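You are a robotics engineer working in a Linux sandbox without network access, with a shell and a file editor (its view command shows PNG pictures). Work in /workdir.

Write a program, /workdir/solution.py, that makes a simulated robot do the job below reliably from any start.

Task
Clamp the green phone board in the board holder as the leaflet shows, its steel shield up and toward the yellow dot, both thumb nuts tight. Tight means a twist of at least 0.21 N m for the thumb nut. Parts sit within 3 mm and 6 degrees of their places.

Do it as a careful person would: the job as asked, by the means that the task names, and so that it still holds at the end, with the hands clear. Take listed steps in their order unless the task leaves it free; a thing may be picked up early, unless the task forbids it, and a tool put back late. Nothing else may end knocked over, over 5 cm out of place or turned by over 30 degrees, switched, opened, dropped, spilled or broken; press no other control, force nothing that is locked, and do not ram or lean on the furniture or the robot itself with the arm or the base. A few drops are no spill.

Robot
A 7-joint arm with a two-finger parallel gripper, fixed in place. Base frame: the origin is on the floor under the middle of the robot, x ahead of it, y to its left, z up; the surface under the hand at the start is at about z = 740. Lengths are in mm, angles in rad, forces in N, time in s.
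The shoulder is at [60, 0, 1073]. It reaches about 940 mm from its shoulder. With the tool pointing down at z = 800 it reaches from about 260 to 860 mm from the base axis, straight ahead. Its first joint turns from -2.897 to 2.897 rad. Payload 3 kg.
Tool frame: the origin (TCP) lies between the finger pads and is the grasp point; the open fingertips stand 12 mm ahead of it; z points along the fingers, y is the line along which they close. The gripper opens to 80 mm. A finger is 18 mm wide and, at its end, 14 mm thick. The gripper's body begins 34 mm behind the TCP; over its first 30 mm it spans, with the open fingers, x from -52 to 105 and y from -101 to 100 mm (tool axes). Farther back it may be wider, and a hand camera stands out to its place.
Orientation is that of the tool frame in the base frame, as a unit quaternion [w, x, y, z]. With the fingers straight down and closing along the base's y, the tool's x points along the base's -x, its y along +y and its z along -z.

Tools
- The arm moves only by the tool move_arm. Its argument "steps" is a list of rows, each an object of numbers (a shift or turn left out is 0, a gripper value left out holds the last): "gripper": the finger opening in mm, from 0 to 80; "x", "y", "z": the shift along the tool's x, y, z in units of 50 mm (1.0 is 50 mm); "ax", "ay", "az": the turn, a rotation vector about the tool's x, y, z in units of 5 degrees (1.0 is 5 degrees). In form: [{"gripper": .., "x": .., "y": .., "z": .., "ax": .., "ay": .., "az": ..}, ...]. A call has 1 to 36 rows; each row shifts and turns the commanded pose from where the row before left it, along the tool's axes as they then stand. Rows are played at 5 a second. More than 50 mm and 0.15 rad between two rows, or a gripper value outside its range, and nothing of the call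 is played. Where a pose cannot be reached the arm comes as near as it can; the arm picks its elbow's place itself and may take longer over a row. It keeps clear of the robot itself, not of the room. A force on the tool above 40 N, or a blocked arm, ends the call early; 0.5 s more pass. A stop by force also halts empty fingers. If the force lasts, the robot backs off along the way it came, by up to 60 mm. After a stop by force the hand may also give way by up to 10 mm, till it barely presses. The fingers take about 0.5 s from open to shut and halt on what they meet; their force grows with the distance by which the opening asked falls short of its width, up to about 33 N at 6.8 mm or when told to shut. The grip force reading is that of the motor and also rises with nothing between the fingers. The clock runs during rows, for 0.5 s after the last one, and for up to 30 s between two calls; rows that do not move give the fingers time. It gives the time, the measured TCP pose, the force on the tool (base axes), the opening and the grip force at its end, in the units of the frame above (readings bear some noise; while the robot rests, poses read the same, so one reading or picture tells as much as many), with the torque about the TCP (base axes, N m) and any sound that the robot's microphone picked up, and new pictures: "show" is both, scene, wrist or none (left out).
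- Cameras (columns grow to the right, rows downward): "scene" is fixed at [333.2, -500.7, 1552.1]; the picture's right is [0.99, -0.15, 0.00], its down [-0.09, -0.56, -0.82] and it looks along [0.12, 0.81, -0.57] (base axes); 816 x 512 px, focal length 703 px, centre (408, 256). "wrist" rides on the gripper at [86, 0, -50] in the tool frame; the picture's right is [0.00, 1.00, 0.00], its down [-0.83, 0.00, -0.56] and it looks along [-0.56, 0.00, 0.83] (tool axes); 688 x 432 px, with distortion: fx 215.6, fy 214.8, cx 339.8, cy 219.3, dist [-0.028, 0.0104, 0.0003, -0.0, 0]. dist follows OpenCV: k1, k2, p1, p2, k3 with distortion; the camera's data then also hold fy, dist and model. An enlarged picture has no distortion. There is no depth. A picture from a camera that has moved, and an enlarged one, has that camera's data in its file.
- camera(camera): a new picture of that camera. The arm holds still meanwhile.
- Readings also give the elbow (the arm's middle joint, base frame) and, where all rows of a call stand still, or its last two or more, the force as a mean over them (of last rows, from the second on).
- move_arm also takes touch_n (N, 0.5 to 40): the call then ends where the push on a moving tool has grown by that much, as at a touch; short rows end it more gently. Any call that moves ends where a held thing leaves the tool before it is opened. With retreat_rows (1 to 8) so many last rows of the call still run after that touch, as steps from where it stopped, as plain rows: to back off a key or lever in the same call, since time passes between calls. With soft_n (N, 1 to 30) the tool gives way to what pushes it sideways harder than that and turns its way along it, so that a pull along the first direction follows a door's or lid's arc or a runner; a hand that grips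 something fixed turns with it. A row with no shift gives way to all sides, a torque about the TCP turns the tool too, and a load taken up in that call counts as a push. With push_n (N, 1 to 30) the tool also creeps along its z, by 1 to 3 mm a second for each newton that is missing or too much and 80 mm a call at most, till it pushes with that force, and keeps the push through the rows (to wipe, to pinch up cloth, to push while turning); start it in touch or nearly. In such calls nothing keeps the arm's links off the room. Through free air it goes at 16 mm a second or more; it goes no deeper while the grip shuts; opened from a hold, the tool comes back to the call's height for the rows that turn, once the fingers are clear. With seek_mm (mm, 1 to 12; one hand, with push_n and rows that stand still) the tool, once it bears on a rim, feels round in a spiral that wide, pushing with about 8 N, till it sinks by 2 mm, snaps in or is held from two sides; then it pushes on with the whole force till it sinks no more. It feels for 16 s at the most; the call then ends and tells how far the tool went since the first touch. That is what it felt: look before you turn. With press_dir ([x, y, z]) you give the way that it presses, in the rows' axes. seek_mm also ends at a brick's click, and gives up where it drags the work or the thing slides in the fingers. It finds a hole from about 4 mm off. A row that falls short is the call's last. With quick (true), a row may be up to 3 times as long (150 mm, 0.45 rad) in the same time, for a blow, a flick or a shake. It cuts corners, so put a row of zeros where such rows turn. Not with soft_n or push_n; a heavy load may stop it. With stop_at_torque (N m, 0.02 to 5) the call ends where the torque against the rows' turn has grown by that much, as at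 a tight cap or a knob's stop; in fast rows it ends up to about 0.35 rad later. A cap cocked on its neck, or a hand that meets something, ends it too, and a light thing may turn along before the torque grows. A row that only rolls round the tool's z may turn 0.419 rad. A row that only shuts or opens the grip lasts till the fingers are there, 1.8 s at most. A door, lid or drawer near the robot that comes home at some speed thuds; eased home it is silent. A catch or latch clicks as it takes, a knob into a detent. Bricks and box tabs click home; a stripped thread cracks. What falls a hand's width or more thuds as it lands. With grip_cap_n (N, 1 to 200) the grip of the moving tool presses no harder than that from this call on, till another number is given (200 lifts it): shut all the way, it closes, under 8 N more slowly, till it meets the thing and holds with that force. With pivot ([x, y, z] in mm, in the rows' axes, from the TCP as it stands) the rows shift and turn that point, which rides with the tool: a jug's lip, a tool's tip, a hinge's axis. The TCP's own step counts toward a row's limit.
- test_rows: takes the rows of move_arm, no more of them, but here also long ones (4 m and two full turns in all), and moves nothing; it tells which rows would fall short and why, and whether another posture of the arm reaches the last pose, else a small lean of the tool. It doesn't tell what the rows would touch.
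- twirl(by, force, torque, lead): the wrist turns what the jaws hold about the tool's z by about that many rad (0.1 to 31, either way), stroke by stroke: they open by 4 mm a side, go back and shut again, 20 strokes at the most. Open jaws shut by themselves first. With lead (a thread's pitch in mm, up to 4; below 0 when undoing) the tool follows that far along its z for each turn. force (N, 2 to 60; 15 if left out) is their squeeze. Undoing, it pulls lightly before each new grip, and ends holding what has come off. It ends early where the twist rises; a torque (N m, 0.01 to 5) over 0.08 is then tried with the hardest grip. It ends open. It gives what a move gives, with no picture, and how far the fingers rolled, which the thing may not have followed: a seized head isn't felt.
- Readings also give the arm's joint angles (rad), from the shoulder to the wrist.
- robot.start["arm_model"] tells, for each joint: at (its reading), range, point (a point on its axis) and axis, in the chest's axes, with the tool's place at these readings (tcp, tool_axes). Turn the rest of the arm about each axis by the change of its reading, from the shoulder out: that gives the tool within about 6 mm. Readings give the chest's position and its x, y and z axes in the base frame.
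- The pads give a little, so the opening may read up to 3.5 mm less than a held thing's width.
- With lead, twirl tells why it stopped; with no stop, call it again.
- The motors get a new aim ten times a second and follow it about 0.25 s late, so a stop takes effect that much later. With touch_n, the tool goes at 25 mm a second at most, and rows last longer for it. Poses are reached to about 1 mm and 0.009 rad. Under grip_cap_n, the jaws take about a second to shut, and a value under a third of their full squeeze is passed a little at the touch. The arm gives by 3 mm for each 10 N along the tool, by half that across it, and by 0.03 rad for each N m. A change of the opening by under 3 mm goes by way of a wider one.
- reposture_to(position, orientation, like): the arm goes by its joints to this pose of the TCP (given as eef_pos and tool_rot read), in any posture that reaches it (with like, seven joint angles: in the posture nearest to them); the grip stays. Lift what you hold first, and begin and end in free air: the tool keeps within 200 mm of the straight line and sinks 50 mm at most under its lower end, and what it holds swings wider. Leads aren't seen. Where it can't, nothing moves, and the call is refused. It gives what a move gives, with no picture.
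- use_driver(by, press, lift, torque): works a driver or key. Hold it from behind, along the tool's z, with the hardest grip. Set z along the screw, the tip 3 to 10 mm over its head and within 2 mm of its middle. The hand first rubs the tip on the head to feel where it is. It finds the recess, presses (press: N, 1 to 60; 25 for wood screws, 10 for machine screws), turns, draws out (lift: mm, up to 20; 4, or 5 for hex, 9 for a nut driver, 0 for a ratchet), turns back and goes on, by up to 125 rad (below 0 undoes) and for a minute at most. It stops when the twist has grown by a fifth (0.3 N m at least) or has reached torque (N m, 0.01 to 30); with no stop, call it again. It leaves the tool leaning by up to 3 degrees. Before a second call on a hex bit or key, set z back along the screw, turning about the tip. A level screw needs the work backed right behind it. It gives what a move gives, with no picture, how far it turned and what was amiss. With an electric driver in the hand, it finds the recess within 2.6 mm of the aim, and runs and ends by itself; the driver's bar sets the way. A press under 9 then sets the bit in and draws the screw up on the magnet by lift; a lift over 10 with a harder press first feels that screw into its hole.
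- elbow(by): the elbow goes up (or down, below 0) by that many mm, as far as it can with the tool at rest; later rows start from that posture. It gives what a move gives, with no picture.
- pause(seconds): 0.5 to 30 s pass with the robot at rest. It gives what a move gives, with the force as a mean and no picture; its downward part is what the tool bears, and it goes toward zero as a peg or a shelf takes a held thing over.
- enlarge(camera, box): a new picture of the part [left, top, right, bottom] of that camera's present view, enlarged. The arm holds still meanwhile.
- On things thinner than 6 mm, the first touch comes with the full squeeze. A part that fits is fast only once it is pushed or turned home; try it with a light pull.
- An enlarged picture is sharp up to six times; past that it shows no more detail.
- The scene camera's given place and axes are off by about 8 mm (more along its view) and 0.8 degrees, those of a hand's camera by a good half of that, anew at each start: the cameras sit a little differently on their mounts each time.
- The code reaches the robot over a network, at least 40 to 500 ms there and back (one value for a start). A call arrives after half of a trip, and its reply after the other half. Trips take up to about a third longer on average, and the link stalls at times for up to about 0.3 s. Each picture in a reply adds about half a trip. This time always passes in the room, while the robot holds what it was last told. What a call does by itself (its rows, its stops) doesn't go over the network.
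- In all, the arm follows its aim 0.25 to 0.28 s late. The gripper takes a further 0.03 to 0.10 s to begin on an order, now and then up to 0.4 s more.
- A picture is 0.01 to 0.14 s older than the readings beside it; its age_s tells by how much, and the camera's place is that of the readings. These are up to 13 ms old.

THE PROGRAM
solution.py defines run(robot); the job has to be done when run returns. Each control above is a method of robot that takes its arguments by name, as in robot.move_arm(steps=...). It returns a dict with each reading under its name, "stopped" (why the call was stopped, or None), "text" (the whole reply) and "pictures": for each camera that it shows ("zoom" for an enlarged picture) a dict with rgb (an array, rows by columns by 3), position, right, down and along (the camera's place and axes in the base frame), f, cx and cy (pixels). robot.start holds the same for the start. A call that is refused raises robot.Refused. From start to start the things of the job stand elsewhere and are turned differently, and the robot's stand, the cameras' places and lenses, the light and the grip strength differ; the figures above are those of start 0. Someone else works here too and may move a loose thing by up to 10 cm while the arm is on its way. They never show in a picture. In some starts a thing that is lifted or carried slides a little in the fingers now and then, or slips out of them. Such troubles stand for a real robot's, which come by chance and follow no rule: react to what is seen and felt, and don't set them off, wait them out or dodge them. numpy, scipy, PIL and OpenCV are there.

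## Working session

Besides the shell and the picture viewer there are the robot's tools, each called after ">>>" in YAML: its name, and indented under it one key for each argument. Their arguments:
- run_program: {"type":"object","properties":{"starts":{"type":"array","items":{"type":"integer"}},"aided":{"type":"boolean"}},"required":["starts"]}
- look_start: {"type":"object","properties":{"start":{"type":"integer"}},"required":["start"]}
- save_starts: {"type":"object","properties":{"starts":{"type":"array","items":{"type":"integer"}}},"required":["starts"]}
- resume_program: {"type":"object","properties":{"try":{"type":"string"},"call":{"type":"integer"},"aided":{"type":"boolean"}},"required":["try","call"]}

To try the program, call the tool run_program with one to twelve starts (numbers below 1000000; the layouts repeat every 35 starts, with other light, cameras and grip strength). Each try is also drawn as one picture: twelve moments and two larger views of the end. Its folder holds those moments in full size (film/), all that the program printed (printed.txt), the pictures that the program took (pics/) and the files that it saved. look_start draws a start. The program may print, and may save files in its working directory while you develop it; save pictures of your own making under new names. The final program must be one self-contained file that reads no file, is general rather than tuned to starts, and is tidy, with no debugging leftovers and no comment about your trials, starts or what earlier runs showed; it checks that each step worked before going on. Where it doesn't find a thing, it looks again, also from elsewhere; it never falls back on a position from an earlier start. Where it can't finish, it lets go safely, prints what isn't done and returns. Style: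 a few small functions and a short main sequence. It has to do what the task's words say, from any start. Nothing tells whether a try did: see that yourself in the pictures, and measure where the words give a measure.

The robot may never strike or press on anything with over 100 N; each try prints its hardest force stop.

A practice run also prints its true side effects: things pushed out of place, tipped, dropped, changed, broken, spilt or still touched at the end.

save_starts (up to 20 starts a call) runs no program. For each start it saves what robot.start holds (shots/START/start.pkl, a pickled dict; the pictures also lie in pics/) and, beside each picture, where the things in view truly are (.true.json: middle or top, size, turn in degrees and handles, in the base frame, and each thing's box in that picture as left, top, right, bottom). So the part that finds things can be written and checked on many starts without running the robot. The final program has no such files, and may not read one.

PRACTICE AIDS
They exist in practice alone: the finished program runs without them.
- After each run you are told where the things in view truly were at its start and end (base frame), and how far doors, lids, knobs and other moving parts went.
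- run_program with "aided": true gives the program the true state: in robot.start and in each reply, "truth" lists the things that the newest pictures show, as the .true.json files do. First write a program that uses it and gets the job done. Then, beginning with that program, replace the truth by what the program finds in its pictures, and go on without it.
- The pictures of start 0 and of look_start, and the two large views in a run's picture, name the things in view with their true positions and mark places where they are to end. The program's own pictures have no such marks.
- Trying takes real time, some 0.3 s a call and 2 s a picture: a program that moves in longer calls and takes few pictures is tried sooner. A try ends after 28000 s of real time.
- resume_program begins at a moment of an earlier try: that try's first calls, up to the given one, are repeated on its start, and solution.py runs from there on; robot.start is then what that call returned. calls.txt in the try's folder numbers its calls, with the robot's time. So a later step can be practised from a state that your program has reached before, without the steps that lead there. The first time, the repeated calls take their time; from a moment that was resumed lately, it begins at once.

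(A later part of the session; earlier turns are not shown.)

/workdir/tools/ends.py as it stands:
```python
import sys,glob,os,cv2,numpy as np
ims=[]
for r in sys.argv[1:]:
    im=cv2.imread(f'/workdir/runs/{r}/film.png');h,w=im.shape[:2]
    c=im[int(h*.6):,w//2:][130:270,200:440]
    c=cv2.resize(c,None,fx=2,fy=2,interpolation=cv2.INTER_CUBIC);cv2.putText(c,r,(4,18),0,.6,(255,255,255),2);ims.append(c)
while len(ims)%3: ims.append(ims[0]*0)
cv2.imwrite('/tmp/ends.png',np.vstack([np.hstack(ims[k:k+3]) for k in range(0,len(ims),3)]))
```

View /tmp/ends.png

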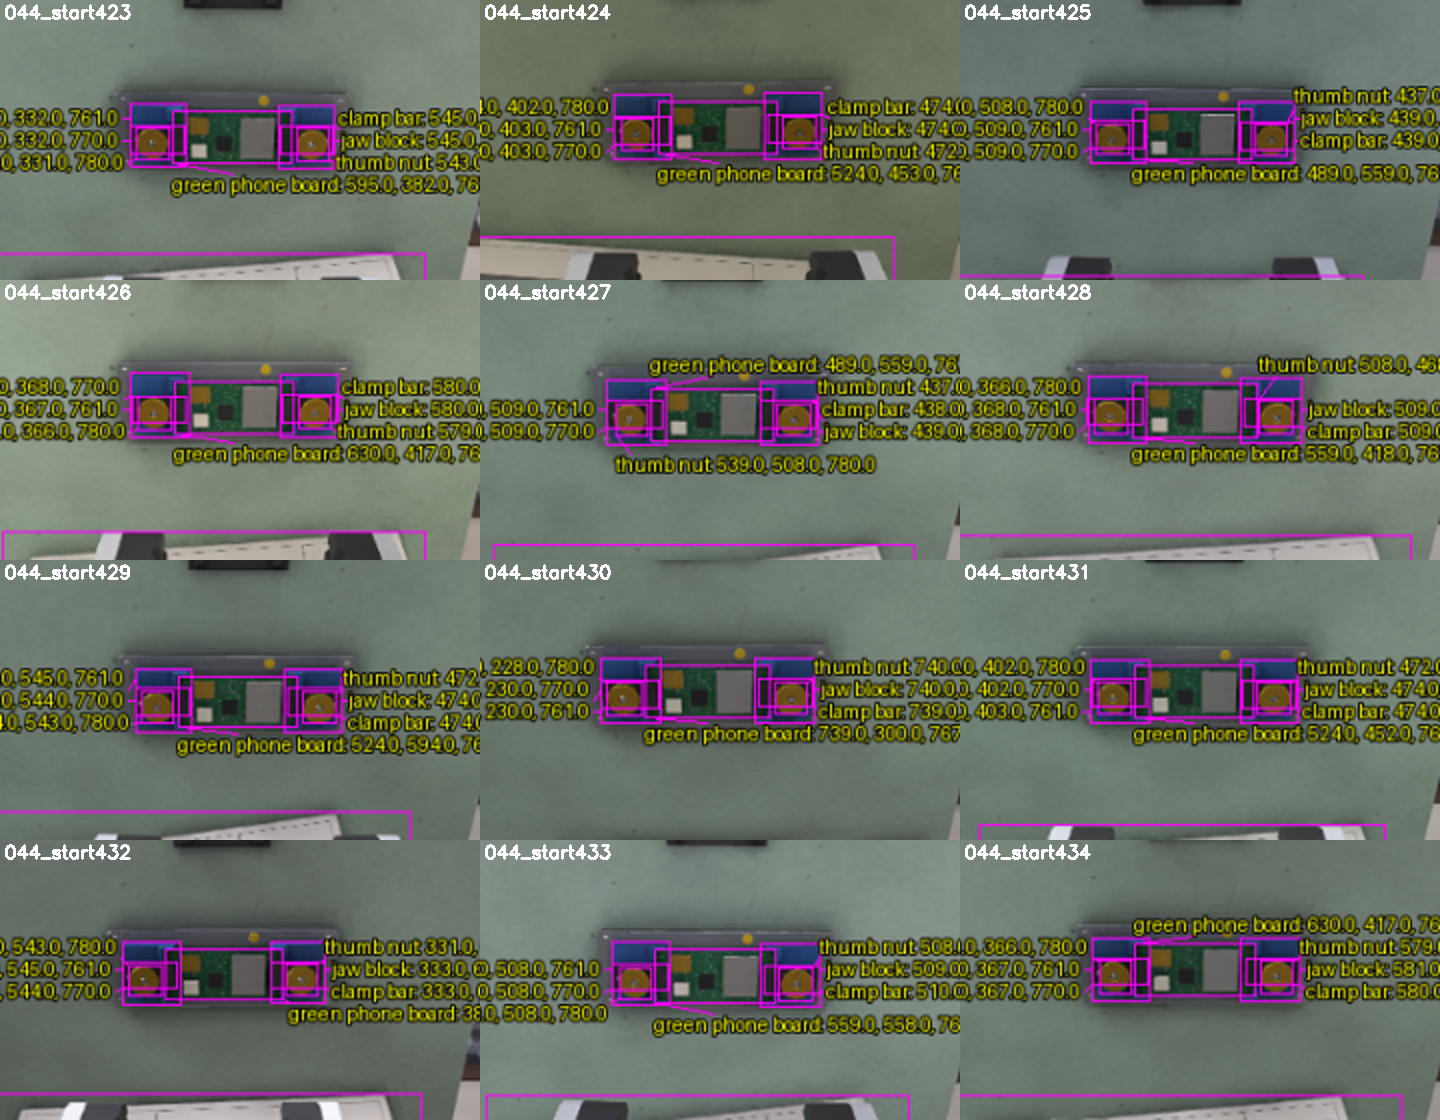

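```bash
cd /workdir; cat runs/044_start433/printed.txt; awk '{printf "%s:%s:%s  ", $1,$2,$4}' runs/044_start433/calls.txt | fold -w 220; ls runs/044_start433/pics | tr '\n' ' ' | fold -w 220
```

```text
A thumb nut is tight at 0.32 N m.
A thumb nut is tight at 0.37 N m.
1:1.0:elbow  2:1.2:camera  3:5.7:move_arm  4:6.0:camera  5:6.8:enlarge  6:10.0:move_arm  7:10.2:enlarge  8:14.1:move_arm  9:14.3:enlarge  10:18.2:move_arm  11:18.5:enlarge  12:22.2:move_arm  13:22.5:enlarge  14:26.3:move
_arm  15:26.6:enlarge  16:33.9:move_arm  17:34.2:camera  18:36.2:move_arm  19:36.5:enlarge  20:38.0:move_arm  21:40.2:move_arm  22:41.4:move_arm  23:41.6:camera  24:42.7:enlarge  25:43.6:enlarge  26:45.3:enlarge  27:47.0
:enlarge  28:47.5:enlarge  29:48.1:enlarge  30:50.0:enlarge  31:51.4:enlarge  32:62.3:move_arm  33:64.3:move_arm  34:64.6:enlarge  35:66.7:move_arm  36:68.1:move_arm  37:69.4:move_arm  38:70.8:move_arm  39:72.2:move_arm 
 40:74.1:move_arm  41:75.5:move_arm  42:76.8:move_arm  43:79.0:move_arm  44:79.3:enlarge  45:84.4:move_arm  46:84.7:enlarge  47:86.2:move_arm  48:87.6:move_arm  49:89.0:move_arm  50:90.3:move_arm  51:93.6:move_arm  52:95
.0:move_arm  53:96.6:move_arm  54:96.8:enlarge  55:98.4:move_arm  56:105.4:move_arm  57:106.8:move_arm  58:107.0:camera  59:108.2:enlarge  60:110.2:enlarge  61:112.3:enlarge  62:112.8:enlarge  63:113.4:enlarge  64:123.5:
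enlarge  65:130.5:move_arm  66:130.7:enlarge  67:136.1:move_arm  68:136.3:enlarge  69:138.7:move_arm  70:140.0:move_arm  71:141.4:move_arm  72:142.8:move_arm  73:144.1:move_arm  74:146.1:move_arm  75:147.4:move_arm  76:1
49.6:move_arm  77:149.9:enlarge  78:157.4:move_arm  79:157.7:enlarge  80:159.2:move_arm  81:160.6:move_arm  82:162.0:move_arm  83:163.3:move_arm  84:166.6:move_arm  85:167.9:move_arm  86:169.5:move_arm  87:169.8:enlarge 
 88:171.4:move_arm  89:178.5:move_arm  90:179.9:move_arm  91:180.2:camera  92:182.3:enlarge  93:184.2:enlarge  94:184.7:enlarge  95:185.3:enlarge  96:187.3:enlarge  97:193.9:move_arm  98:194.2:enlarge  99:196.2:move_arm 
 100:197.6:move_arm  101:199.0:move_arm  102:200.3:move_arm  103:202.3:move_arm  104:203.7:move_arm  105:204.6:move_arm  106:206.5:move_arm  107:208.7:move_arm  108:208.9:enlarge  109:212.9:move_arm  110:213.1:enlarge  1
11:214.7:move_arm  112:216.1:move_arm  113:217.4:move_arm  114:218.8:move_arm  115:220.2:move_arm  116:221.3:move_arm  117:222.7:move_arm  118:224.0:move_arm  119:225.6:move_arm  120:225.9:enlarge  121:227.5:move_arm  12
2:232.2:move_arm  123:233.6:move_arm  124:233.8:camera  125:236.6:enlarge  126:237.1:enlarge  127:237.7:enlarge  128:238.3:enlarge  129:245.2:move_arm  130:245.4:enlarge  131:247.7:move_arm  132:249.1:move_arm  133:250.5
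:move_arm  134:251.8:move_arm  135:253.2:move_arm  136:255.3:move_arm  137:256.6:move_arm  138:258.0:move_arm  139:260.1:move_arm  140:260.4:enlarge  141:265.4:move_arm  142:265.6:enlarge  143:267.2:move_arm  144:269.3:m
ove_arm  145:270.7:move_arm  146:272.5:move_arm  147:274.0:move_arm  148:274.3:enlarge  149:275.9:move_arm  150:280.6:move_arm  151:282.2:move_arm  152:282.4:camera  153:285.3:enlarge  154:285.9:enlarge  155:288.2:enlarg
e  156:295.7:move_arm  157:296.0:enlarge  158:298.2:move_arm  159:299.5:move_arm  160:300.9:move_arm  161:302.3:move_arm  162:303.6:move_arm  163:305.6:move_arm  164:306.9:move_arm  165:308.3:move_arm  166:310.5:move_arm
  167:310.7:enlarge  168:315.3:move_arm  169:315.5:enlarge  170:317.1:move_arm  171:318.4:move_arm  172:319.8:move_arm  173:321.8:move_arm  174:323.1:move_arm  175:324.5:move_arm  176:325.8:move_arm  177:327.4:move_arm  
178:327.7:enlarge  179:329.2:move_arm  180:334.0:move_arm  181:335.6:move_arm  182:335.8:camera  183:338.2:enlarge  184:339.0:enlarge  185:345.8:move_arm  186:346.0:enlarge  187:348.2:move_arm  188:349.6:move_arm  189:35
1.0:move_arm  190:352.3:move_arm  191:354.3:move_arm  192:355.6:move_arm  193:357.0:move_arm  194:359.2:move_arm  195:359.4:enlarge  196:364.0:move_arm  197:364.2:enlarge  198:365.8:move_arm  199:367.5:move_arm  200:369.
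2:move_arm  201:370.8:move_arm  202:371.1:enlarge  203:372.6:move_arm  204:375.6:move_arm  205:375.8:enlarge  206:377.5:move_arm  207:429.4:twirl  208:430.6:move_arm  209:434.8:move_arm  210:435.0:enlarge  211:436.6:move
_arm  212:438.0:move_arm  213:439.4:move_arm  214:440.7:move_arm  215:493.0:twirl  216:494.1:move_arm  217:498.3:move_arm  218:498.6:enlarge  219:500.2:move_arm  220:501.6:move_arm  221:502.9:move_arm  222:504.3:move_arm
  223:553.3:twirl  224:555.0:move_arm  225:557.6:move_arm  226:557.8:enlarge  227:560.6:move_arm  228:562.0:move_arm  229:563.4:move_arm  230:564.7:move_arm  231:566.1:move_arm  232:567.0:move_arm  233:568.0:move_arm  23
4:569.0:move_arm  235:570.8:move_arm  236:573.9:move_arm  237:574.2:enlarge  238:575.8:move_arm  239:579.6:move_arm  240:580.9:move_arm  241:581.2:camera  242:583.8:enlarge  243:590.4:move_arm  244:590.7:enlarge  245:592
.8:move_arm  246:594.1:move_arm  247:596.1:move_arm  248:597.4:move_arm  249:598.8:move_arm  250:601.0:move_arm  251:601.2:enlarge  252:605.3:move_arm  253:605.6:enlarge  254:607.1:move_arm  255:608.5:move_arm  256:609.9
:move_arm  257:611.4:move_arm  258:612.8:move_arm  259:614.3:move_arm  260:614.6:enlarge  261:616.1:move_arm  262:619.5:move_arm  263:619.8:enlarge  264:621.4:move_arm  265:622.8:move_arm  266:675.1:twirl  267:676.3:move
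_arm  268:680.4:move_arm  269:680.7:enlarge  270:682.3:move_arm  271:735.0:twirl  272:736.2:move_arm  273:740.3:move_arm  274:740.6:enlarge  275:742.2:move_arm  276:743.5:move_arm  277:744.9:move_arm  278:746.3:move_arm 
 279:795.0:twirl  280:796.2:move_arm  281:799.0:move_arm  282:799.2:enlarge  283:802.0:move_arm  284:803.4:move_arm  285:804.8:move_arm  286:806.1:move_arm  287:807.1:move_arm  288:808.8:move_arm  289:809.8:move_arm  290
:810.7:move_arm  291:811.7:move_arm  292:812.6:move_arm  293:813.6:move_arm  294:814.6:move_arm  295:815.5:move_arm  296:816.5:move_arm  297:817.5:move_arm  298:818.4:move_arm  299:819.4:move_arm  300:820.3:move_arm  301
:822.9:move_arm  302:825.4:move_arm  303:825.7:enlarge  304:829.1:move_arm  305:829.4:enlarge  306:832.7:move_arm  000_scene.json 000_scene.png 000_wrist.json 000_wrist.png 002_scene.json 002_scene.png 004_wrist.json 004_wrist.png 005_zoom.json 005_zoom.png 008_zoom.json 008_zoom.png 011_zoom.json 011_zoom.png 013_zoom.json 013_zoom.
png 016_zoom.json 016_zoom.png 018_zoom.json 018_zoom.png 021_wrist.json 021_wrist.png 023_zoom.json 023_zoom.png 028_wrist.json 028_wrist.png 029_zoom.json 029_zoom.png 030_zoom.json 030_zoom.png 031_zoom.json 031_zoom.
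png 033_zoom.json 033_zoom.png 034_zoom.json 034_zoom.png 035_zoom.json 035_zoom.png 036_zoom.json 036_zoom.png 037_zoom.json 037_zoom.png 042_zoom.json 042_zoom.png 054_zoom.json 054_zoom.png 058_zoom.json 058_zoom.png 
068_zoom.json 068_zoom.png 073_wrist.json 073_wrist.png 074_zoom.json 074_zoom.png 075_zoom.json 075_zoom.png 076_zoom.json 076_zoom.png 078_zoom.json 078_zoom.png 079_zoom.json 079_zoom.png 080_zoom.json 080_zoom.png 08
4_zoom.json 084_zoom.png 086_zoom.json 086_zoom.png 097_zoom.json 097_zoom.png 100_zoom.json 100_zoom.png 109_zoom.json 109_zoom.png 114_wrist.json 114_wrist.png 115_zoom.json 115_zoom.png 116_zoom.json 116_zoom.png 117_
zoom.json 117_zoom.png 118_zoom.json 118_zoom.png 119_zoom.json 119_zoom.png 122_zoom.json 122_zoom.png 133_zoom.json 133_zoom.png 135_zoom.json 135_zoom.png 146_zoom.json 146_zoom.png 151_wrist.json 151_wrist.png 152_zo
om.json 152_zoom.png 153_zoom.json 153_zoom.png 154_zoom.json 154_zoom.png 155_zoom.json 155_zoom.png 158_zoom.json 158_zoom.png 169_zoom.json 169_zoom.png 171_zoom.json 171_zoom.png 178_zoom.json 178_zoom.png 182_wrist.
json 182_wrist.png 183_zoom.json 183_zoom.png 184_zoom.json 184_zoom.png 185_zoom.json 185_zoom.png 188_zoom.json 188_zoom.png 198_zoom.json 198_zoom.png 201_zoom.json 201_zoom.png 210_zoom.json 210_zoom.png 215_wrist.js
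on 215_wrist.png 216_zoom.json 216_zoom.png 217_zoom.json 217_zoom.png 219_zoom.json 219_zoom.png 229_zoom.json 229_zoom.png 231_zoom.json 231_zoom.png 236_zoom.json 236_zoom.png 240_zoom.json 240_zoom.png 246_zoom.json 
246_zoom.png 255_zoom.json 255_zoom.png 264_zoom.json 264_zoom.png 275_zoom.json 275_zoom.png 279_wrist.json 279_wrist.png 280_zoom.json 280_zoom.png 283_zoom.json 283_zoom.png 290_zoom.json 290_zoom.png 292_zoom.json 29
2_zoom.png 299_zoom.json 299_zoom.png 303_zoom.json 303_zoom.png 310_zoom.json 310_zoom.png 316_zoom.json 316_zoom.png 325_zoom.json 325_zoom.png 346_zoom.json 346_zoom.png 348_zoom.json 348_zoom.png 
```

>>> run_program:
  starts: [435,436,437,438,439,440,441,442,443,444,445,446]

```text
start 435: the program ran to its end; ended at 797 s after 321 calls; force stops 0; side effects: none; picture: runs/045_start435/film.png
truly, at the start (base frame, mm): jaw block middle [-3.0, 693.0, 749.0], turned -128.0 degrees; clamp bar middle [2.0, 500.0, 744.0], turned -44.0 degrees; jaw block middle [420.0, 472.0, 749.0], turned 162.0 degrees; clamp bar middle [346.0, 603.0, 744.0], turned 92.0 degrees; green phone board middle [144.0, 530.0, 752.0], turned -19.0 degrees; thumb nut middle [39.0, 438.0, 747.0], turned 57.0 degrees; thumb nut middle [216.0, 753.0, 747.0], turned -2.0 degrees
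truly, at the end (base frame, mm): jaw block middle [130.0, 640.0, 761.0], turned 180.0 degrees; clamp bar middle [130.0, 640.0, 770.0], turned 180.0 degrees; jaw block middle [270.0, 640.0, 761.0], turned 1.0 degrees; clamp bar middle [270.0, 640.0, 770.0], turned 0.0 degrees; green phone board middle [199.0, 639.0, 767.0], turned 0.0 degrees; thumb nut middle [128.0, 640.0, 780.0], turned 85.0 degrees; thumb nut middle [272.0, 640.0, 780.0], turned 85.0 degrees; board holder leaflet middle [204.0, 914.0, 873.0], turned -6.0 degrees
Starting over: the jaw block is not seen where it should be
A thumb nut is tight at 0.34 N m.
A thumb nut is tight at 0.34 N m.

start 436: the program ran to its end; ended at 776 s after 324 calls; force stops 0; side effects: none; picture: runs/045_start436/film.png
truly, at the start (base frame, mm): jaw block middle [431.0, 679.0, 749.0], turned 178.0 degrees; clamp bar middle [639.0, 627.0, 744.0], turned 157.0 degrees; jaw block middle [687.0, 436.0, 749.0], turned -5.0 degrees; clamp bar middle [756.0, 353.0, 744.0], turned 14.0 degrees; green phone board middle [437.0, 426.0, 755.0], turned -20.0 degrees; thumb nut middle [514.0, 525.0, 747.0], turned 14.0 degrees; thumb nut middle [657.0, 366.0, 747.0], turned 147.0 degrees
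truly, at the end (base frame, mm): jaw block middle [509.0, 608.0, 761.0], turned 136.0 degrees; clamp bar middle [509.0, 607.0, 770.0], turned 135.0 degrees; jaw block middle [609.0, 509.0, 761.0], turned -45.0 degrees; clamp bar middle [608.0, 509.0, 770.0], turned -45.0 degrees; green phone board middle [560.0, 559.0, 767.0], turned -45.0 degrees; thumb nut middle [508.0, 609.0, 780.0], turned 62.0 degrees; thumb nut middle [610.0, 508.0, 780.0], turned 176.0 degrees; board holder leaflet middle [788.0, 714.0, 873.0], turned -51.0 degrees
Starting over: the clamp bar has shifted in the fingers
A thumb nut is tight at 0.36 N m.
A thumb nut is tight at 0.37 N m.

start 437: the program ran to its end; ended at 792 s after 320 calls; force stops 0; side effects: none; picture: runs/045_start437/film.png
truly, at the start (base frame, mm): jaw block middle [352.0, 589.0, 749.0], turned 144.0 degrees; clamp bar middle [597.0, 466.0, 744.0], turned -129.0 degrees; jaw block middle [629.0, 344.0, 749.0], turned 167.0 degrees; clamp bar middle [444.0, 511.0, 744.0], turned -134.0 degrees; green phone board middle [385.0, 420.0, 754.0], turned -44.0 degrees; thumb nut middle [232.0, 582.0, 747.0], turned 142.0 degrees; thumb nut middle [649.0, 589.0, 747.0], turned 68.0 degrees
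truly, at the end (base frame, mm): jaw block middle [537.0, 509.0, 761.0], turned -45.0 degrees; clamp bar middle [438.0, 608.0, 770.0], turned 135.0 degrees; jaw block middle [438.0, 608.0, 761.0], turned 135.0 degrees; clamp bar middle [537.0, 509.0, 770.0], turned -44.0 degrees; green phone board middle [487.0, 559.0, 767.0], turned -45.0 degrees; thumb nut middle [539.0, 508.0, 780.0], turned 135.0 degrees; thumb nut middle [437.0, 610.0, 780.0], turned -26.0 degrees; board holder leaflet middle [668.0, 772.0, 873.0], turned -43.0 degrees
Starting over: the arm did not get to its pose (stopped in row 19: the held thing left the tool; the commanded pose is now the measured one)
A thumb nut is tight at 0.34 N m.
A thumb nut is tight at 0.35 N m.

start 438: the program ran to its end; ended at 839 s after 373 calls; force stops 0; side effects: none; picture: runs/045_start438/film.png
truly, at the start (base frame, mm): jaw block middle [458.0, 491.0, 749.0], turned 53.0 degrees; clamp bar middle [555.0, 575.0, 744.0], turned 133.0 degrees; jaw block middle [709.0, 386.0, 749.0], turned 158.0 degrees; clamp bar middle [554.0, 398.0, 744.0], turned -15.0 degrees; green phone board middle [418.0, 363.0, 752.0], turned -48.0 degrees; thumb nut middle [389.0, 608.0, 747.0], turned -180.0 degrees; thumb nut middle [289.0, 509.0, 747.0], turned 4.0 degrees
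truly, at the end (base frame, mm): jaw block middle [573.0, 473.0, 761.0], turned -45.0 degrees; clamp bar middle [474.0, 573.0, 770.0], turned 134.0 degrees; jaw block middle [474.0, 573.0, 761.0], turned 136.0 degrees; clamp bar middle [572.0, 474.0, 770.0], turned -45.0 degrees; green phone board middle [524.0, 524.0, 767.0], turned -46.0 degrees; thumb nut middle [472.0, 574.0, 780.0], turned 150.0 degrees; thumb nut middle [574.0, 472.0, 780.0], turned -27.0 degrees; board holder leaflet middle [774.0, 646.0, 873.0], turned -47.0 degrees
Starting over: the arm did not get to its pose (stopped in row 24: the held thing left the tool; the commanded pose is now the measured one)
Starting over: the phone board is not seen where it should be
Starting over: the phone board has to be taken anew
A thumb nut is tight at 0.35 N m.
A thumb nut is tight at 0.41 N m.

start 439: the program ran to its end; ended at 753 s after 301 calls; force stops 0; side effects: none; picture: runs/045_start439/film.png
truly, at the start (base frame, mm): jaw block middle [324.0, 587.0, 749.0], turned 13.0 degrees; clamp bar middle [296.0, 486.0, 744.0], turned -133.0 degrees; jaw block middle [661.0, 470.0, 749.0], turned -160.0 degrees; clamp bar middle [717.0, 361.0, 744.0], turned -86.0 degrees; green phone board middle [379.0, 441.0, 754.0], turned -76.0 degrees; thumb nut middle [419.0, 713.0, 747.0], turned -24.0 degrees; thumb nut middle [563.0, 231.0, 747.0], turned 119.0 degrees
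truly, at the end (base frame, mm): jaw block middle [573.0, 474.0, 761.0], turned -45.0 degrees; clamp bar middle [474.0, 573.0, 770.0], turned 135.0 degrees; jaw block middle [474.0, 573.0, 761.0], turned 135.0 degrees; clamp bar middle [573.0, 474.0, 770.0], turned -45.0 degrees; green phone board middle [524.0, 523.0, 767.0], turned -45.0 degrees; thumb nut middle [574.0, 472.0, 780.0], turned 1.0 degrees; thumb nut middle [472.0, 574.0, 780.0], turned 153.0 degrees; board holder leaflet middle [683.0, 730.0, 873.0], turned -40.0 degrees
A thumb nut is tight at 0.33 N m.
A thumb nut is tight at 0.32 N m.

start 440: the program ran to its end; ended at 925 s after 334 calls; force stops 0; side effects: none; picture: runs/045_start440/film.png
truly, at the start (base frame, mm): jaw block middle [237.0, 464.0, 749.0], turned 114.0 degrees; clamp bar middle [286.0, 322.0, 744.0], turned 128.0 degrees; jaw block middle [436.0, 677.0, 749.0], turned -54.0 degrees; clamp bar middle [496.0, 617.0, 744.0], turned 37.0 degrees; green phone board middle [492.0, 428.0, 755.0], turned 53.0 degrees; thumb nut middle [308.0, 522.0, 747.0], turned -27.0 degrees; thumb nut middle [552.0, 357.0, 747.0], turned -46.0 degrees; board holder leaflet middle [221.0, 721.0, 873.0], turned 41.0 degrees
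truly, at the end (base frame, mm): jaw block middle [346.0, 474.0, 761.0], turned -134.0 degrees; clamp bar middle [445.0, 573.0, 770.0], turned 44.0 degrees; jaw block middle [446.0, 573.0, 761.0], turned 45.0 degrees; clamp bar middle [346.0, 474.0, 770.0], turned -134.0 degrees; green phone board middle [396.0, 524.0, 767.0], turned 44.0 degrees; thumb nut middle [345.0, 472.0, 780.0], turned 37.0 degrees; thumb nut middle [447.0, 574.0, 780.0], turned -121.0 degrees; board holder leaflet middle [221.0, 721.0, 873.0], turned 41.0 degrees
Starting over: the jaw block is not seen where it should be
Starting over: the clamp bar is not seen where it should be
Starting over: the clamp bar is not seen where it should be
A thumb nut is tight at 0.37 N m.
A thumb nut is tight at 0.33 N m.

start 441: the program ran to its end; ended at 810 s after 316 calls; force stops 0; side effects: none; picture: runs/045_start441/film.png
truly, at the start (base frame, mm): jaw block middle [329.0, 591.0, 749.0], turned -174.0 degrees; clamp bar middle [410.0, 515.0, 744.0], turned -51.0 degrees; jaw block middle [637.0, 495.0, 749.0], turned -22.0 degrees; clamp bar middle [436.0, 341.0, 744.0], turned 48.0 degrees; green phone board middle [481.0, 410.0, 744.0], turned -49.0 degrees; thumb nut middle [208.0, 577.0, 747.0], turned -164.0 degrees; thumb nut middle [608.0, 313.0, 747.0], turned -29.0 degrees
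truly, at the end (base frame, mm): jaw block middle [538.0, 509.0, 761.0], turned -45.0 degrees; clamp bar middle [537.0, 509.0, 770.0], turned -45.0 degrees; jaw block middle [438.0, 609.0, 761.0], turned 135.0 degrees; clamp bar middle [439.0, 608.0, 770.0], turned 135.0 degrees; green phone board middle [488.0, 560.0, 767.0], turned -45.0 degrees; thumb nut middle [437.0, 610.0, 780.0], turned 175.0 degrees; thumb nut middle [539.0, 508.0, 780.0], turned 175.0 degrees; board holder leaflet middle [731.0, 660.0, 873.0], turned -40.0 degrees
A thumb nut is tight at 0.33 N m.
A thumb nut is tight at 0.34 N m.

start 442: the program ran to its end; ended at 789 s after 327 calls; force stops 0; side effects: none; picture: runs/045_start442/film.png
truly, at the start (base frame, mm): jaw block middle [535.0, 689.0, 749.0], turned 19.0 degrees; clamp bar middle [483.0, 399.0, 744.0], turned 38.0 degrees; jaw block middle [675.0, 501.0, 749.0], turned -148.0 degrees; clamp bar middle [597.0, 625.0, 744.0], turned 105.0 degrees; green phone board middle [350.0, 509.0, 751.0], turned -22.0 degrees; thumb nut middle [383.0, 661.0, 747.0], turned 179.0 degrees; thumb nut middle [516.0, 341.0, 747.0], turned 132.0 degrees
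truly, at the end (base frame, mm): jaw block middle [573.0, 544.0, 761.0], turned -46.0 degrees; clamp bar middle [573.0, 544.0, 770.0], turned -45.0 degrees; jaw block middle [474.0, 644.0, 761.0], turned 135.0 degrees; clamp bar middle [474.0, 643.0, 770.0], turned 135.0 degrees; green phone board middle [523.0, 595.0, 767.0], turned -45.0 degrees; thumb nut middle [574.0, 543.0, 780.0], turned 150.0 degrees; thumb nut middle [472.0, 645.0, 780.0], turned 171.0 degrees; board holder leaflet middle [759.0, 709.0, 873.0], turned -46.0 degrees
Starting over: the jaw block is not seen where it should be
A thumb nut is tight at 0.37 N m.
A thumb nut is tight at 0.39 N m.

start 443: the program ran to its end; ended at 806 s after 349 calls; force stops 0; side effects: none; picture: runs/045_start443/film.png
truly, at the start (base frame, mm): jaw block middle [122.0, 449.0, 749.0], turned -176.0 degrees; clamp bar middle [302.0, 393.0, 744.0], turned -26.0 degrees; jaw block middle [425.0, 649.0, 749.0], turned -96.0 degrees; clamp bar middle [542.0, 461.0, 744.0], turned -141.0 degrees; green phone board middle [458.0, 392.0, 753.0], turned 51.0 degrees; thumb nut middle [308.0, 304.0, 747.0], turned 11.0 degrees; thumb nut middle [414.0, 290.0, 747.0], turned -71.0 degrees
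truly, at the end (base frame, mm): jaw block middle [276.0, 473.0, 761.0], turned -135.0 degrees; clamp bar middle [276.0, 474.0, 770.0], turned -133.0 degrees; jaw block middle [375.0, 572.0, 761.0], turned 46.0 degrees; clamp bar middle [375.0, 573.0, 770.0], turned 45.0 degrees; green phone board middle [326.0, 522.0, 767.0], turned 45.0 degrees; thumb nut middle [376.0, 574.0, 780.0], turned -52.0 degrees; thumb nut middle [274.0, 472.0, 780.0], turned 62.0 degrees; board holder leaflet middle [182.0, 773.0, 873.0], turned 34.0 degrees
Starting over: the phone board has to be taken anew
A thumb nut is tight at 0.37 N m.
A thumb nut is tight at 0.34 N m.

start 444: the program ran to its end; ended at 814 s after 305 calls; force stops 0; side effects: none; picture: runs/045_start444/film.png
truly, at the start (base frame, mm): jaw block middle [225.0, 720.0, 749.0], turned 17.0 degrees; clamp bar middle [250.0, 575.0, 744.0], turned -64.0 degrees; jaw block middle [602.0, 500.0, 749.0], turned 62.0 degrees; clamp bar middle [511.0, 572.0, 744.0], turned 49.0 degrees; green phone board middle [359.0, 455.0, 749.0], turned -39.0 degrees; thumb nut middle [159.0, 672.0, 747.0], turned 54.0 degrees; thumb nut middle [178.0, 502.0, 747.0], turned 53.0 degrees
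truly, at the end (base frame, mm): jaw block middle [431.0, 544.0, 761.0], turned -44.0 degrees; clamp bar middle [432.0, 545.0, 770.0], turned -45.0 degrees; jaw block middle [333.0, 643.0, 761.0], turned 134.0 degrees; clamp bar middle [332.0, 643.0, 770.0], turned 134.0 degrees; green phone board middle [382.0, 594.0, 767.0], turned -45.0 degrees; thumb nut middle [331.0, 645.0, 780.0], turned 36.0 degrees; thumb nut middle [433.0, 543.0, 780.0], turned 34.0 degrees; board holder leaflet middle [589.0, 739.0, 873.0], turned -42.0 degrees
A thumb nut is tight at 0.34 N m.
A thumb nut is tight at 0.35 N m.

start 445: the program ran to its end; ended at 772 s after 324 calls; force stops 0; side effects: none; picture: runs/045_start445/film.png
truly, at the start (base frame, mm): jaw block middle [471.0, 533.0, 749.0], turned -136.0 degrees; clamp bar middle [556.0, 403.0, 744.0], turned -122.0 degrees; jaw block middle [574.0, 269.0, 749.0], turned -171.0 degrees; clamp bar middle [643.0, 313.0, 744.0], turned -38.0 degrees; green phone board middle [453.0, 452.0, 755.0], turned -42.0 degrees; thumb nut middle [549.0, 662.0, 747.0], turned 90.0 degrees; thumb nut middle [513.0, 322.0, 747.0], turned 90.0 degrees
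truly, at the end (base frame, mm): jaw block middle [608.0, 508.0, 761.0], turned -44.0 degrees; clamp bar middle [608.0, 509.0, 770.0], turned -44.0 degrees; jaw block middle [509.0, 609.0, 761.0], turned 136.0 degrees; clamp bar middle [509.0, 609.0, 770.0], turned 135.0 degrees; green phone board middle [559.0, 559.0, 767.0], turned -46.0 degrees; thumb nut middle [508.0, 609.0, 780.0], turned 2.0 degrees; thumb nut middle [610.0, 508.0, 780.0], turned 124.0 degrees; board holder leaflet middle [790.0, 706.0, 873.0], turned -54.0 degrees
Starting over: the thumb nut did not come along
A thumb nut is tight at 0.36 N m.
A thumb nut is tight at 0.36 N m.

start 446: the program ran to its end; ended at 764 s after 303 calls; force stops 0; side effects: none; picture: runs/045_start446/film.png
truly, at the start (base frame, mm): jaw block middle [468.0, 732.0, 749.0], turned 45.0 degrees; clamp bar middle [264.0, 544.0, 744.0], turned -54.0 degrees; jaw block middle [610.0, 382.0, 749.0], turned 141.0 degrees; clamp bar middle [484.0, 288.0, 744.0], turned -1.0 degrees; green phone board middle [381.0, 538.0, 743.0], turned -49.0 degrees; thumb nut middle [536.0, 335.0, 747.0], turned 124.0 degrees; thumb nut middle [645.0, 286.0, 747.0], turned 19.0 degrees
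truly, at the end (base frame, mm): jaw block middle [474.0, 573.0, 761.0], turned 135.0 degrees; clamp bar middle [573.0, 473.0, 770.0], turned -45.0 degrees; jaw block middle [573.0, 473.0, 761.0], turned -45.0 degrees; clamp bar middle [474.0, 573.0, 770.0], turned 135.0 degrees; green phone board middle [523.0, 523.0, 767.0], turned -45.0 degrees; thumb nut middle [472.0, 574.0, 780.0], turned 153.0 degrees; thumb nut middle [574.0, 472.0, 780.0], turned 61.0 degrees; board holder leaflet middle [735.0, 679.0, 873.0], turned -49.0 degrees
Starting over: the phone board has to be taken anew
A thumb nut is tight at 0.34 N m.
A thumb nut is tight at 0.33 N m.
```

```bash
cd /workdir; cmp solution.py /tmp/final_v3.py && echo "solution.py == final_v3"; ls runs | tail -14 | tr '\n' ' '; python tools/ends.py $(cd runs; ls -d 045_*)
```

```text
solution.py == final_v3
044_start433 044_start434 045_start435 045_start436 045_start437 045_start438 045_start439 045_start440 045_start441 045_start442 045_start443 045_start444 045_start445 045_start446 
```

View /tmp/ends.png

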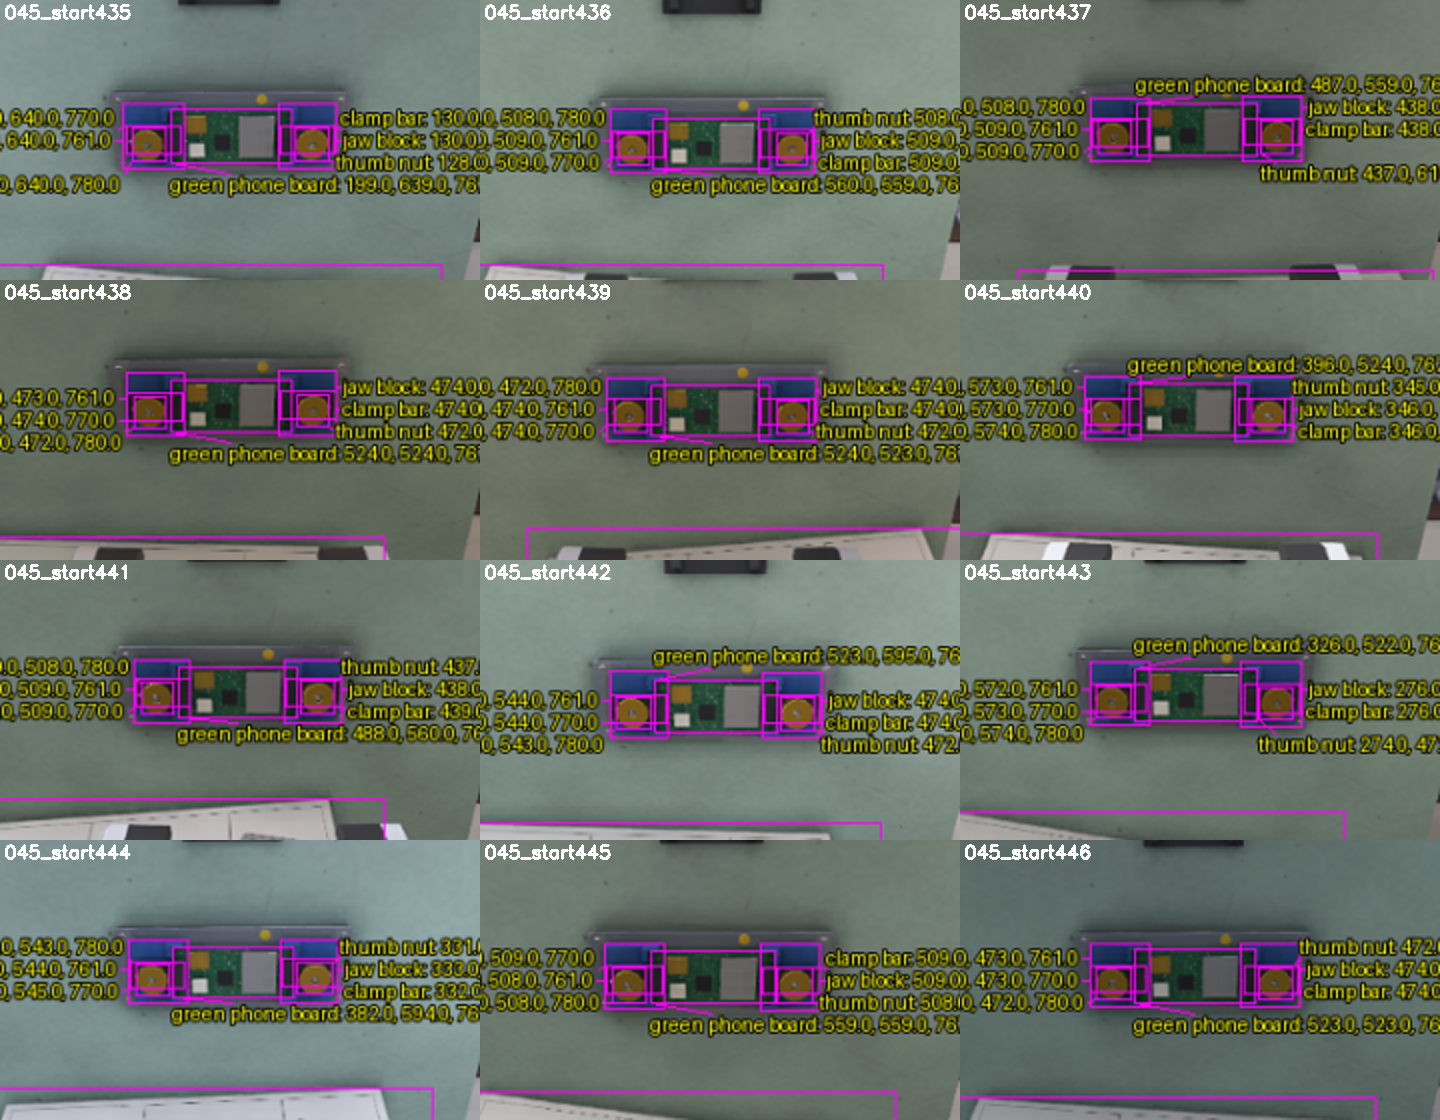

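>>> run_program:
  starts: [447,448,449,450,451,452,453,454,455,456,457]

```text
start 447: the program ran to its end; ended at 838 s after 307 calls; force stops 0; side effects: none; picture: runs/046_start447/film.png
truly, at the start (base frame, mm): jaw block middle [616.0, 549.0, 749.0], turned 32.0 degrees; clamp bar middle [444.0, 453.0, 744.0], turned -58.0 degrees; jaw block middle [728.0, 248.0, 749.0], turned 61.0 degrees; clamp bar middle [689.0, 327.0, 744.0], turned -97.0 degrees; green phone board middle [491.0, 345.0, 755.0], turned -35.0 degrees; thumb nut middle [570.0, 169.0, 747.0], turned -45.0 degrees; thumb nut middle [570.0, 245.0, 747.0], turned 163.0 degrees
truly, at the end (base frame, mm): jaw block middle [644.0, 403.0, 761.0], turned -45.0 degrees; clamp bar middle [643.0, 402.0, 770.0], turned -45.0 degrees; jaw block middle [545.0, 502.0, 761.0], turned 135.0 degrees; clamp bar middle [545.0, 502.0, 770.0], turned 135.0 degrees; green phone board middle [595.0, 453.0, 767.0], turned -45.0 degrees; thumb nut middle [645.0, 402.0, 780.0], turned -4.0 degrees; thumb nut middle [543.0, 503.0, 780.0], turned -140.0 degrees; board holder leaflet middle [817.0, 593.0, 873.0], turned -38.0 degrees
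A thumb nut is tight at 0.34 N m.
A thumb nut is tight at 0.37 N m.

start 448: the program ran to its end; ended at 875 s after 328 calls; force stops 0; side effects: none; picture: runs/046_start448/film.png
truly, at the start (base frame, mm): jaw block middle [227.0, 768.0, 749.0], turned 70.0 degrees; clamp bar middle [459.0, 616.0, 744.0], turned 156.0 degrees; jaw block middle [563.0, 592.0, 749.0], turned 119.0 degrees; clamp bar middle [515.0, 679.0, 744.0], turned -163.0 degrees; green phone board middle [285.0, 553.0, 751.0], turned -9.0 degrees; thumb nut middle [124.0, 567.0, 747.0], turned -93.0 degrees; thumb nut middle [192.0, 692.0, 747.0], turned -47.0 degrees
truly, at the end (base frame, mm): jaw block middle [280.0, 690.0, 761.0], turned 180.0 degrees; clamp bar middle [419.0, 690.0, 770.0], turned 0.0 degrees; jaw block middle [420.0, 690.0, 761.0], turned 0.0 degrees; clamp bar middle [279.0, 690.0, 770.0], turned 180.0 degrees; green phone board middle [350.0, 689.0, 767.0], turned 0.0 degrees; thumb nut middle [278.0, 690.0, 780.0], turned -74.0 degrees; thumb nut middle [422.0, 690.0, 780.0], turned -9.0 degrees; board holder leaflet middle [363.0, 958.0, 873.0], turned -1.0 degrees
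Starting over: the jaw block is not seen where it should be
A thumb nut is tight at 0.34 N m.
A thumb nut is tight at 0.37 N m.

start 449: the program ran to its end; ended at 857 s after 333 calls; force stops 0; side effects: none; picture: runs/046_start449/film.png
truly, at the start (base frame, mm): jaw block middle [333.0, 547.0, 749.0], turned 68.0 degrees; clamp bar middle [571.0, 566.0, 744.0], turned 99.0 degrees; jaw block middle [625.0, 304.0, 749.0], turned -175.0 degrees; clamp bar middle [343.0, 410.0, 744.0], turned -150.0 degrees; green phone board middle [422.0, 433.0, 752.0], turned -41.0 degrees; thumb nut middle [272.0, 492.0, 747.0], turned 170.0 degrees; thumb nut middle [772.0, 261.0, 747.0], turned 132.0 degrees
truly, at the end (base frame, mm): jaw block middle [608.0, 438.0, 761.0], turned -45.0 degrees; clamp bar middle [608.0, 438.0, 770.0], turned -45.0 degrees; jaw block middle [510.0, 537.0, 761.0], turned 135.0 degrees; clamp bar middle [510.0, 537.0, 770.0], turned 135.0 degrees; green phone board middle [559.0, 488.0, 767.0], turned -45.0 degrees; thumb nut middle [610.0, 437.0, 780.0], turned 152.0 degrees; thumb nut middle [508.0, 539.0, 780.0], turned -179.0 degrees; board holder leaflet middle [721.0, 684.0, 873.0], turned -46.0 degrees
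Starting over: the jaw block is not seen where it should be
A thumb nut is tight at 0.39 N m.
A thumb nut is tight at 0.33 N m.

start 450: the program ran to its end; ended at 878 s after 318 calls; force stops 0; side effects: none; picture: runs/046_start450/film.png
truly, at the start (base frame, mm): jaw block middle [624.0, 274.0, 749.0], turned 125.0 degrees; clamp bar middle [469.0, 523.0, 744.0], turned -98.0 degrees; jaw block middle [632.0, 130.0, 749.0], turned 80.0 degrees; clamp bar middle [735.0, 414.0, 744.0], turned -105.0 degrees; green phone board middle [500.0, 350.0, 755.0], turned -37.0 degrees; thumb nut middle [511.0, 442.0, 747.0], turned -126.0 degrees; thumb nut middle [782.0, 322.0, 747.0], turned 89.0 degrees
truly, at the end (base frame, mm): jaw block middle [644.0, 403.0, 761.0], turned -45.0 degrees; clamp bar middle [545.0, 503.0, 770.0], turned 135.0 degrees; jaw block middle [545.0, 502.0, 761.0], turned 135.0 degrees; clamp bar middle [643.0, 403.0, 770.0], turned -43.0 degrees; green phone board middle [594.0, 452.0, 767.0], turned -45.0 degrees; thumb nut middle [645.0, 402.0, 780.0], turned 90.0 degrees; thumb nut middle [543.0, 503.0, 780.0], turned 125.0 degrees; board holder leaflet middle [811.0, 583.0, 873.0], turned -49.0 degrees
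A thumb nut is tight at 0.33 N m.
A thumb nut is tight at 0.37 N m.

start 451: the program ran to its end; ended at 873 s after 331 calls; force stops 0; side effects: none; picture: runs/046_start451/film.png
truly, at the start (base frame, mm): jaw block middle [97.0, 669.0, 749.0], turned -39.0 degrees; clamp bar middle [93.0, 554.0, 744.0], turned -174.0 degrees; jaw block middle [413.0, 537.0, 749.0], turned -5.0 degrees; clamp bar middle [122.0, 372.0, 744.0], turned -25.0 degrees; green phone board middle [134.0, 479.0, 743.0], turned -20.0 degrees; thumb nut middle [491.0, 454.0, 747.0], turned -172.0 degrees; thumb nut middle [402.0, 424.0, 747.0], turned -42.0 degrees
truly, at the end (base frame, mm): jaw block middle [180.0, 590.0, 761.0], turned 180.0 degrees; clamp bar middle [180.0, 590.0, 770.0], turned -180.0 degrees; jaw block middle [320.0, 590.0, 761.0], turned 0.0 degrees; clamp bar middle [320.0, 590.0, 770.0], turned 0.0 degrees; green phone board middle [250.0, 589.0, 767.0], turned 0.0 degrees; thumb nut middle [178.0, 590.0, 780.0], turned -96.0 degrees; thumb nut middle [322.0, 590.0, 780.0], turned 172.0 degrees; board holder leaflet middle [270.0, 874.0, 873.0], turned 0.0 degrees
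Starting over: the phone board has to be taken anew
A thumb nut is tight at 0.36 N m.
A thumb nut is tight at 0.35 N m.

start 452: the program ran to its end; ended at 892 s after 323 calls; force stops 0; side effects: none; picture: runs/046_start452/film.png
truly, at the start (base frame, mm): jaw block middle [357.0, 599.0, 749.0], turned -29.0 degrees; clamp bar middle [364.0, 477.0, 744.0], turned 59.0 degrees; jaw block middle [615.0, 391.0, 749.0], turned 92.0 degrees; clamp bar middle [590.0, 250.0, 744.0], turned 40.0 degrees; green phone board middle [462.0, 423.0, 754.0], turned -47.0 degrees; thumb nut middle [376.0, 417.0, 747.0], turned -62.0 degrees; thumb nut middle [486.0, 536.0, 747.0], turned 54.0 degrees
truly, at the end (base frame, mm): jaw block middle [608.0, 509.0, 761.0], turned -45.0 degrees; clamp bar middle [609.0, 509.0, 770.0], turned -45.0 degrees; jaw block middle [509.0, 608.0, 761.0], turned 135.0 degrees; clamp bar middle [509.0, 609.0, 770.0], turned 135.0 degrees; green phone board middle [558.0, 558.0, 767.0], turned -45.0 degrees; thumb nut middle [508.0, 609.0, 780.0], turned -28.0 degrees; thumb nut middle [610.0, 508.0, 780.0], turned 82.0 degrees; board holder leaflet middle [690.0, 714.0, 873.0], turned -58.0 degrees
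A thumb nut is tight at 0.36 N m.
A thumb nut is tight at 0.36 N m.

start 453: the program ran to its end; ended at 807 s after 290 calls; force stops 0; side effects: none; picture: runs/046_start453/film.png
truly, at the start (base frame, mm): jaw block middle [493.0, 607.0, 749.0], turned 143.0 degrees; clamp bar middle [364.0, 484.0, 744.0], turned 143.0 degrees; jaw block middle [664.0, 618.0, 749.0], turned 163.0 degrees; clamp bar middle [684.0, 338.0, 744.0], turned 9.0 degrees; green phone board middle [494.0, 458.0, 750.0], turned -71.0 degrees; thumb nut middle [565.0, 700.0, 747.0], turned 118.0 degrees; thumb nut middle [405.0, 584.0, 747.0], turned -141.0 degrees
truly, at the end (base frame, mm): jaw block middle [678.0, 438.0, 761.0], turned -45.0 degrees; clamp bar middle [679.0, 438.0, 770.0], turned -45.0 degrees; jaw block middle [580.0, 538.0, 761.0], turned 135.0 degrees; clamp bar middle [580.0, 538.0, 770.0], turned 135.0 degrees; green phone board middle [629.0, 488.0, 767.0], turned -45.0 degrees; thumb nut middle [680.0, 437.0, 780.0], turned -36.0 degrees; thumb nut middle [579.0, 539.0, 780.0], turned -148.0 degrees; board holder leaflet middle [839.0, 686.0, 873.0], turned -39.0 degrees
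A thumb nut is tight at 0.35 N m.
A thumb nut is tight at 0.34 N m.

start 454: the program ran to its end; ended at 953 s after 400 calls; force stops 0; side effects: none; picture: runs/046_start454/film.png
truly, at the start (base frame, mm): jaw block middle [391.0, 553.0, 749.0], turned 47.0 degrees; clamp bar middle [431.0, 430.0, 744.0], turned 157.0 degrees; jaw block middle [705.0, 341.0, 749.0], turned 100.0 degrees; clamp bar middle [590.0, 206.0, 744.0], turned -103.0 degrees; green phone board middle [429.0, 273.0, 751.0], turned -40.0 degrees; thumb nut middle [653.0, 425.0, 747.0], turned -29.0 degrees; thumb nut middle [367.0, 374.0, 747.0], turned 92.0 degrees
truly, at the end (base frame, mm): jaw block middle [509.0, 466.0, 761.0], turned 135.0 degrees; clamp bar middle [510.0, 467.0, 770.0], turned 135.0 degrees; jaw block middle [609.0, 367.0, 761.0], turned -45.0 degrees; clamp bar middle [608.0, 367.0, 770.0], turned -45.0 degrees; green phone board middle [559.0, 416.0, 767.0], turned -45.0 degrees; thumb nut middle [610.0, 366.0, 780.0], turned -140.0 degrees; thumb nut middle [508.0, 468.0, 780.0], turned 126.0 degrees; board holder leaflet middle [733.0, 594.0, 873.0], turned -50.0 degrees
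Starting over: the jaw block has shifted in the fingers
Starting over: the arm did not get to its pose (stopped in row 1: the held thing left the tool; the commanded pose is now the measured one)
Starting over: the jaw block did not come along
Starting over: the phone board has to be taken anew
Starting over: the arm did not get to its pose (stopped in row 7: the held thing left the tool; the commanded pose is now the measured one)
Starting over: the phone board has to be taken anew
A thumb nut is tight at 0.35 N m.
Starting over: the thumb nut is not seen where it should be
A thumb nut is tight at 0.38 N m.

start 455: the program ran to its end; ended at 892 s after 320 calls; force stops 0; side effects: none; picture: runs/046_start455/film.png
truly, at the start (base frame, mm): jaw block middle [255.0, 528.0, 749.0], turned -10.0 degrees; clamp bar middle [359.0, 294.0, 744.0], turned 85.0 degrees; jaw block middle [586.0, 541.0, 749.0], turned 48.0 degrees; clamp bar middle [689.0, 526.0, 744.0], turned -6.0 degrees; green phone board middle [505.0, 425.0, 755.0], turned 51.0 degrees; thumb nut middle [479.0, 518.0, 747.0], turned 121.0 degrees; thumb nut middle [403.0, 641.0, 747.0], turned -17.0 degrees; board holder leaflet middle [209.0, 716.0, 873.0], turned 43.0 degrees
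truly, at the end (base frame, mm): jaw block middle [346.0, 474.0, 761.0], turned -135.0 degrees; clamp bar middle [347.0, 474.0, 770.0], turned -135.0 degrees; jaw block middle [446.0, 573.0, 761.0], turned 45.0 degrees; clamp bar middle [445.0, 573.0, 770.0], turned 44.0 degrees; green phone board middle [396.0, 524.0, 767.0], turned 45.0 degrees; thumb nut middle [345.0, 472.0, 780.0], turned -4.0 degrees; thumb nut middle [447.0, 574.0, 780.0], turned 37.0 degrees; board holder leaflet middle [209.0, 716.0, 873.0], turned 43.0 degrees
A thumb nut is tight at 0.34 N m.
Starting over: the thumb nut did not come along
A thumb nut is tight at 0.35 N m.

start 456: the program ran to its end; ended at 766 s after 311 calls; force stops 0; side effects: none; picture: runs/046_start456/film.png
truly, at the start (base frame, mm): jaw block middle [379.0, 591.0, 749.0], turned -69.0 degrees; clamp bar middle [436.0, 657.0, 744.0], turned 14.0 degrees; jaw block middle [697.0, 348.0, 749.0], turned -118.0 degrees; clamp bar middle [544.0, 339.0, 744.0], turned 140.0 degrees; green phone board middle [362.0, 473.0, 750.0], turned -49.0 degrees; thumb nut middle [622.0, 442.0, 747.0], turned 43.0 degrees; thumb nut middle [434.0, 511.0, 747.0], turned -19.0 degrees
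truly, at the end (base frame, mm): jaw block middle [573.0, 474.0, 761.0], turned -46.0 degrees; clamp bar middle [474.0, 572.0, 770.0], turned 135.0 degrees; jaw block middle [474.0, 573.0, 761.0], turned 135.0 degrees; clamp bar middle [573.0, 474.0, 770.0], turned -45.0 degrees; green phone board middle [524.0, 524.0, 767.0], turned -45.0 degrees; thumb nut middle [472.0, 574.0, 780.0], turned -28.0 degrees; thumb nut middle [574.0, 472.0, 780.0], turned -26.0 degrees; board holder leaflet middle [697.0, 727.0, 873.0], turned -32.0 degrees
A thumb nut is tight at 0.35 N m.
A thumb nut is tight at 0.34 N m.

start 457: the program ran to its end; ended at 914 s after 391 calls; force stops 0; side effects: none; picture: runs/046_start457/film.png
truly, at the start (base frame, mm): jaw block middle [593.0, 645.0, 749.0], turned 57.0 degrees; clamp bar middle [555.0, 342.0, 744.0], turned 70.0 degrees; jaw block middle [734.0, 333.0, 749.0], turned -47.0 degrees; clamp bar middle [587.0, 261.0, 744.0], turned -47.0 degrees; green phone board middle [474.0, 407.0, 755.0], turned -48.0 degrees; thumb nut middle [548.0, 484.0, 747.0], turned 28.0 degrees; thumb nut middle [693.0, 391.0, 747.0], turned 174.0 degrees
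truly, at the end (base frame, mm): jaw block middle [644.0, 474.0, 761.0], turned -45.0 degrees; clamp bar middle [545.0, 573.0, 770.0], turned 135.0 degrees; jaw block middle [545.0, 573.0, 761.0], turned 135.0 degrees; clamp bar middle [644.0, 473.0, 770.0], turned -45.0 degrees; green phone board middle [594.0, 524.0, 767.0], turned -45.0 degrees; thumb nut middle [645.0, 472.0, 780.0], turned 95.0 degrees; thumb nut middle [543.0, 574.0, 780.0], turned -139.0 degrees; board holder leaflet middle [829.0, 672.0, 873.0], turned -41.0 degrees
Starting over: the arm did not get to its pose (stopped in row 7: the held thing left the tool; the commanded pose is now the measured one)
Starting over: the arm did not get to its pose (stopped in row 7: the held thing left the tool; the commanded pose is now the measured one)
Starting over: the arm did not get to its pose (stopped in row 10: the held thing left the tool; the commanded pose is now the measured one)
A thumb nut is tight at 0.34 N m.
Starting over: the arm did not get to its pose (stopped in row 15: the held thing left the tool; the commanded pose is now the measured one)
A thumb nut is tight at 0.37 N m.
```

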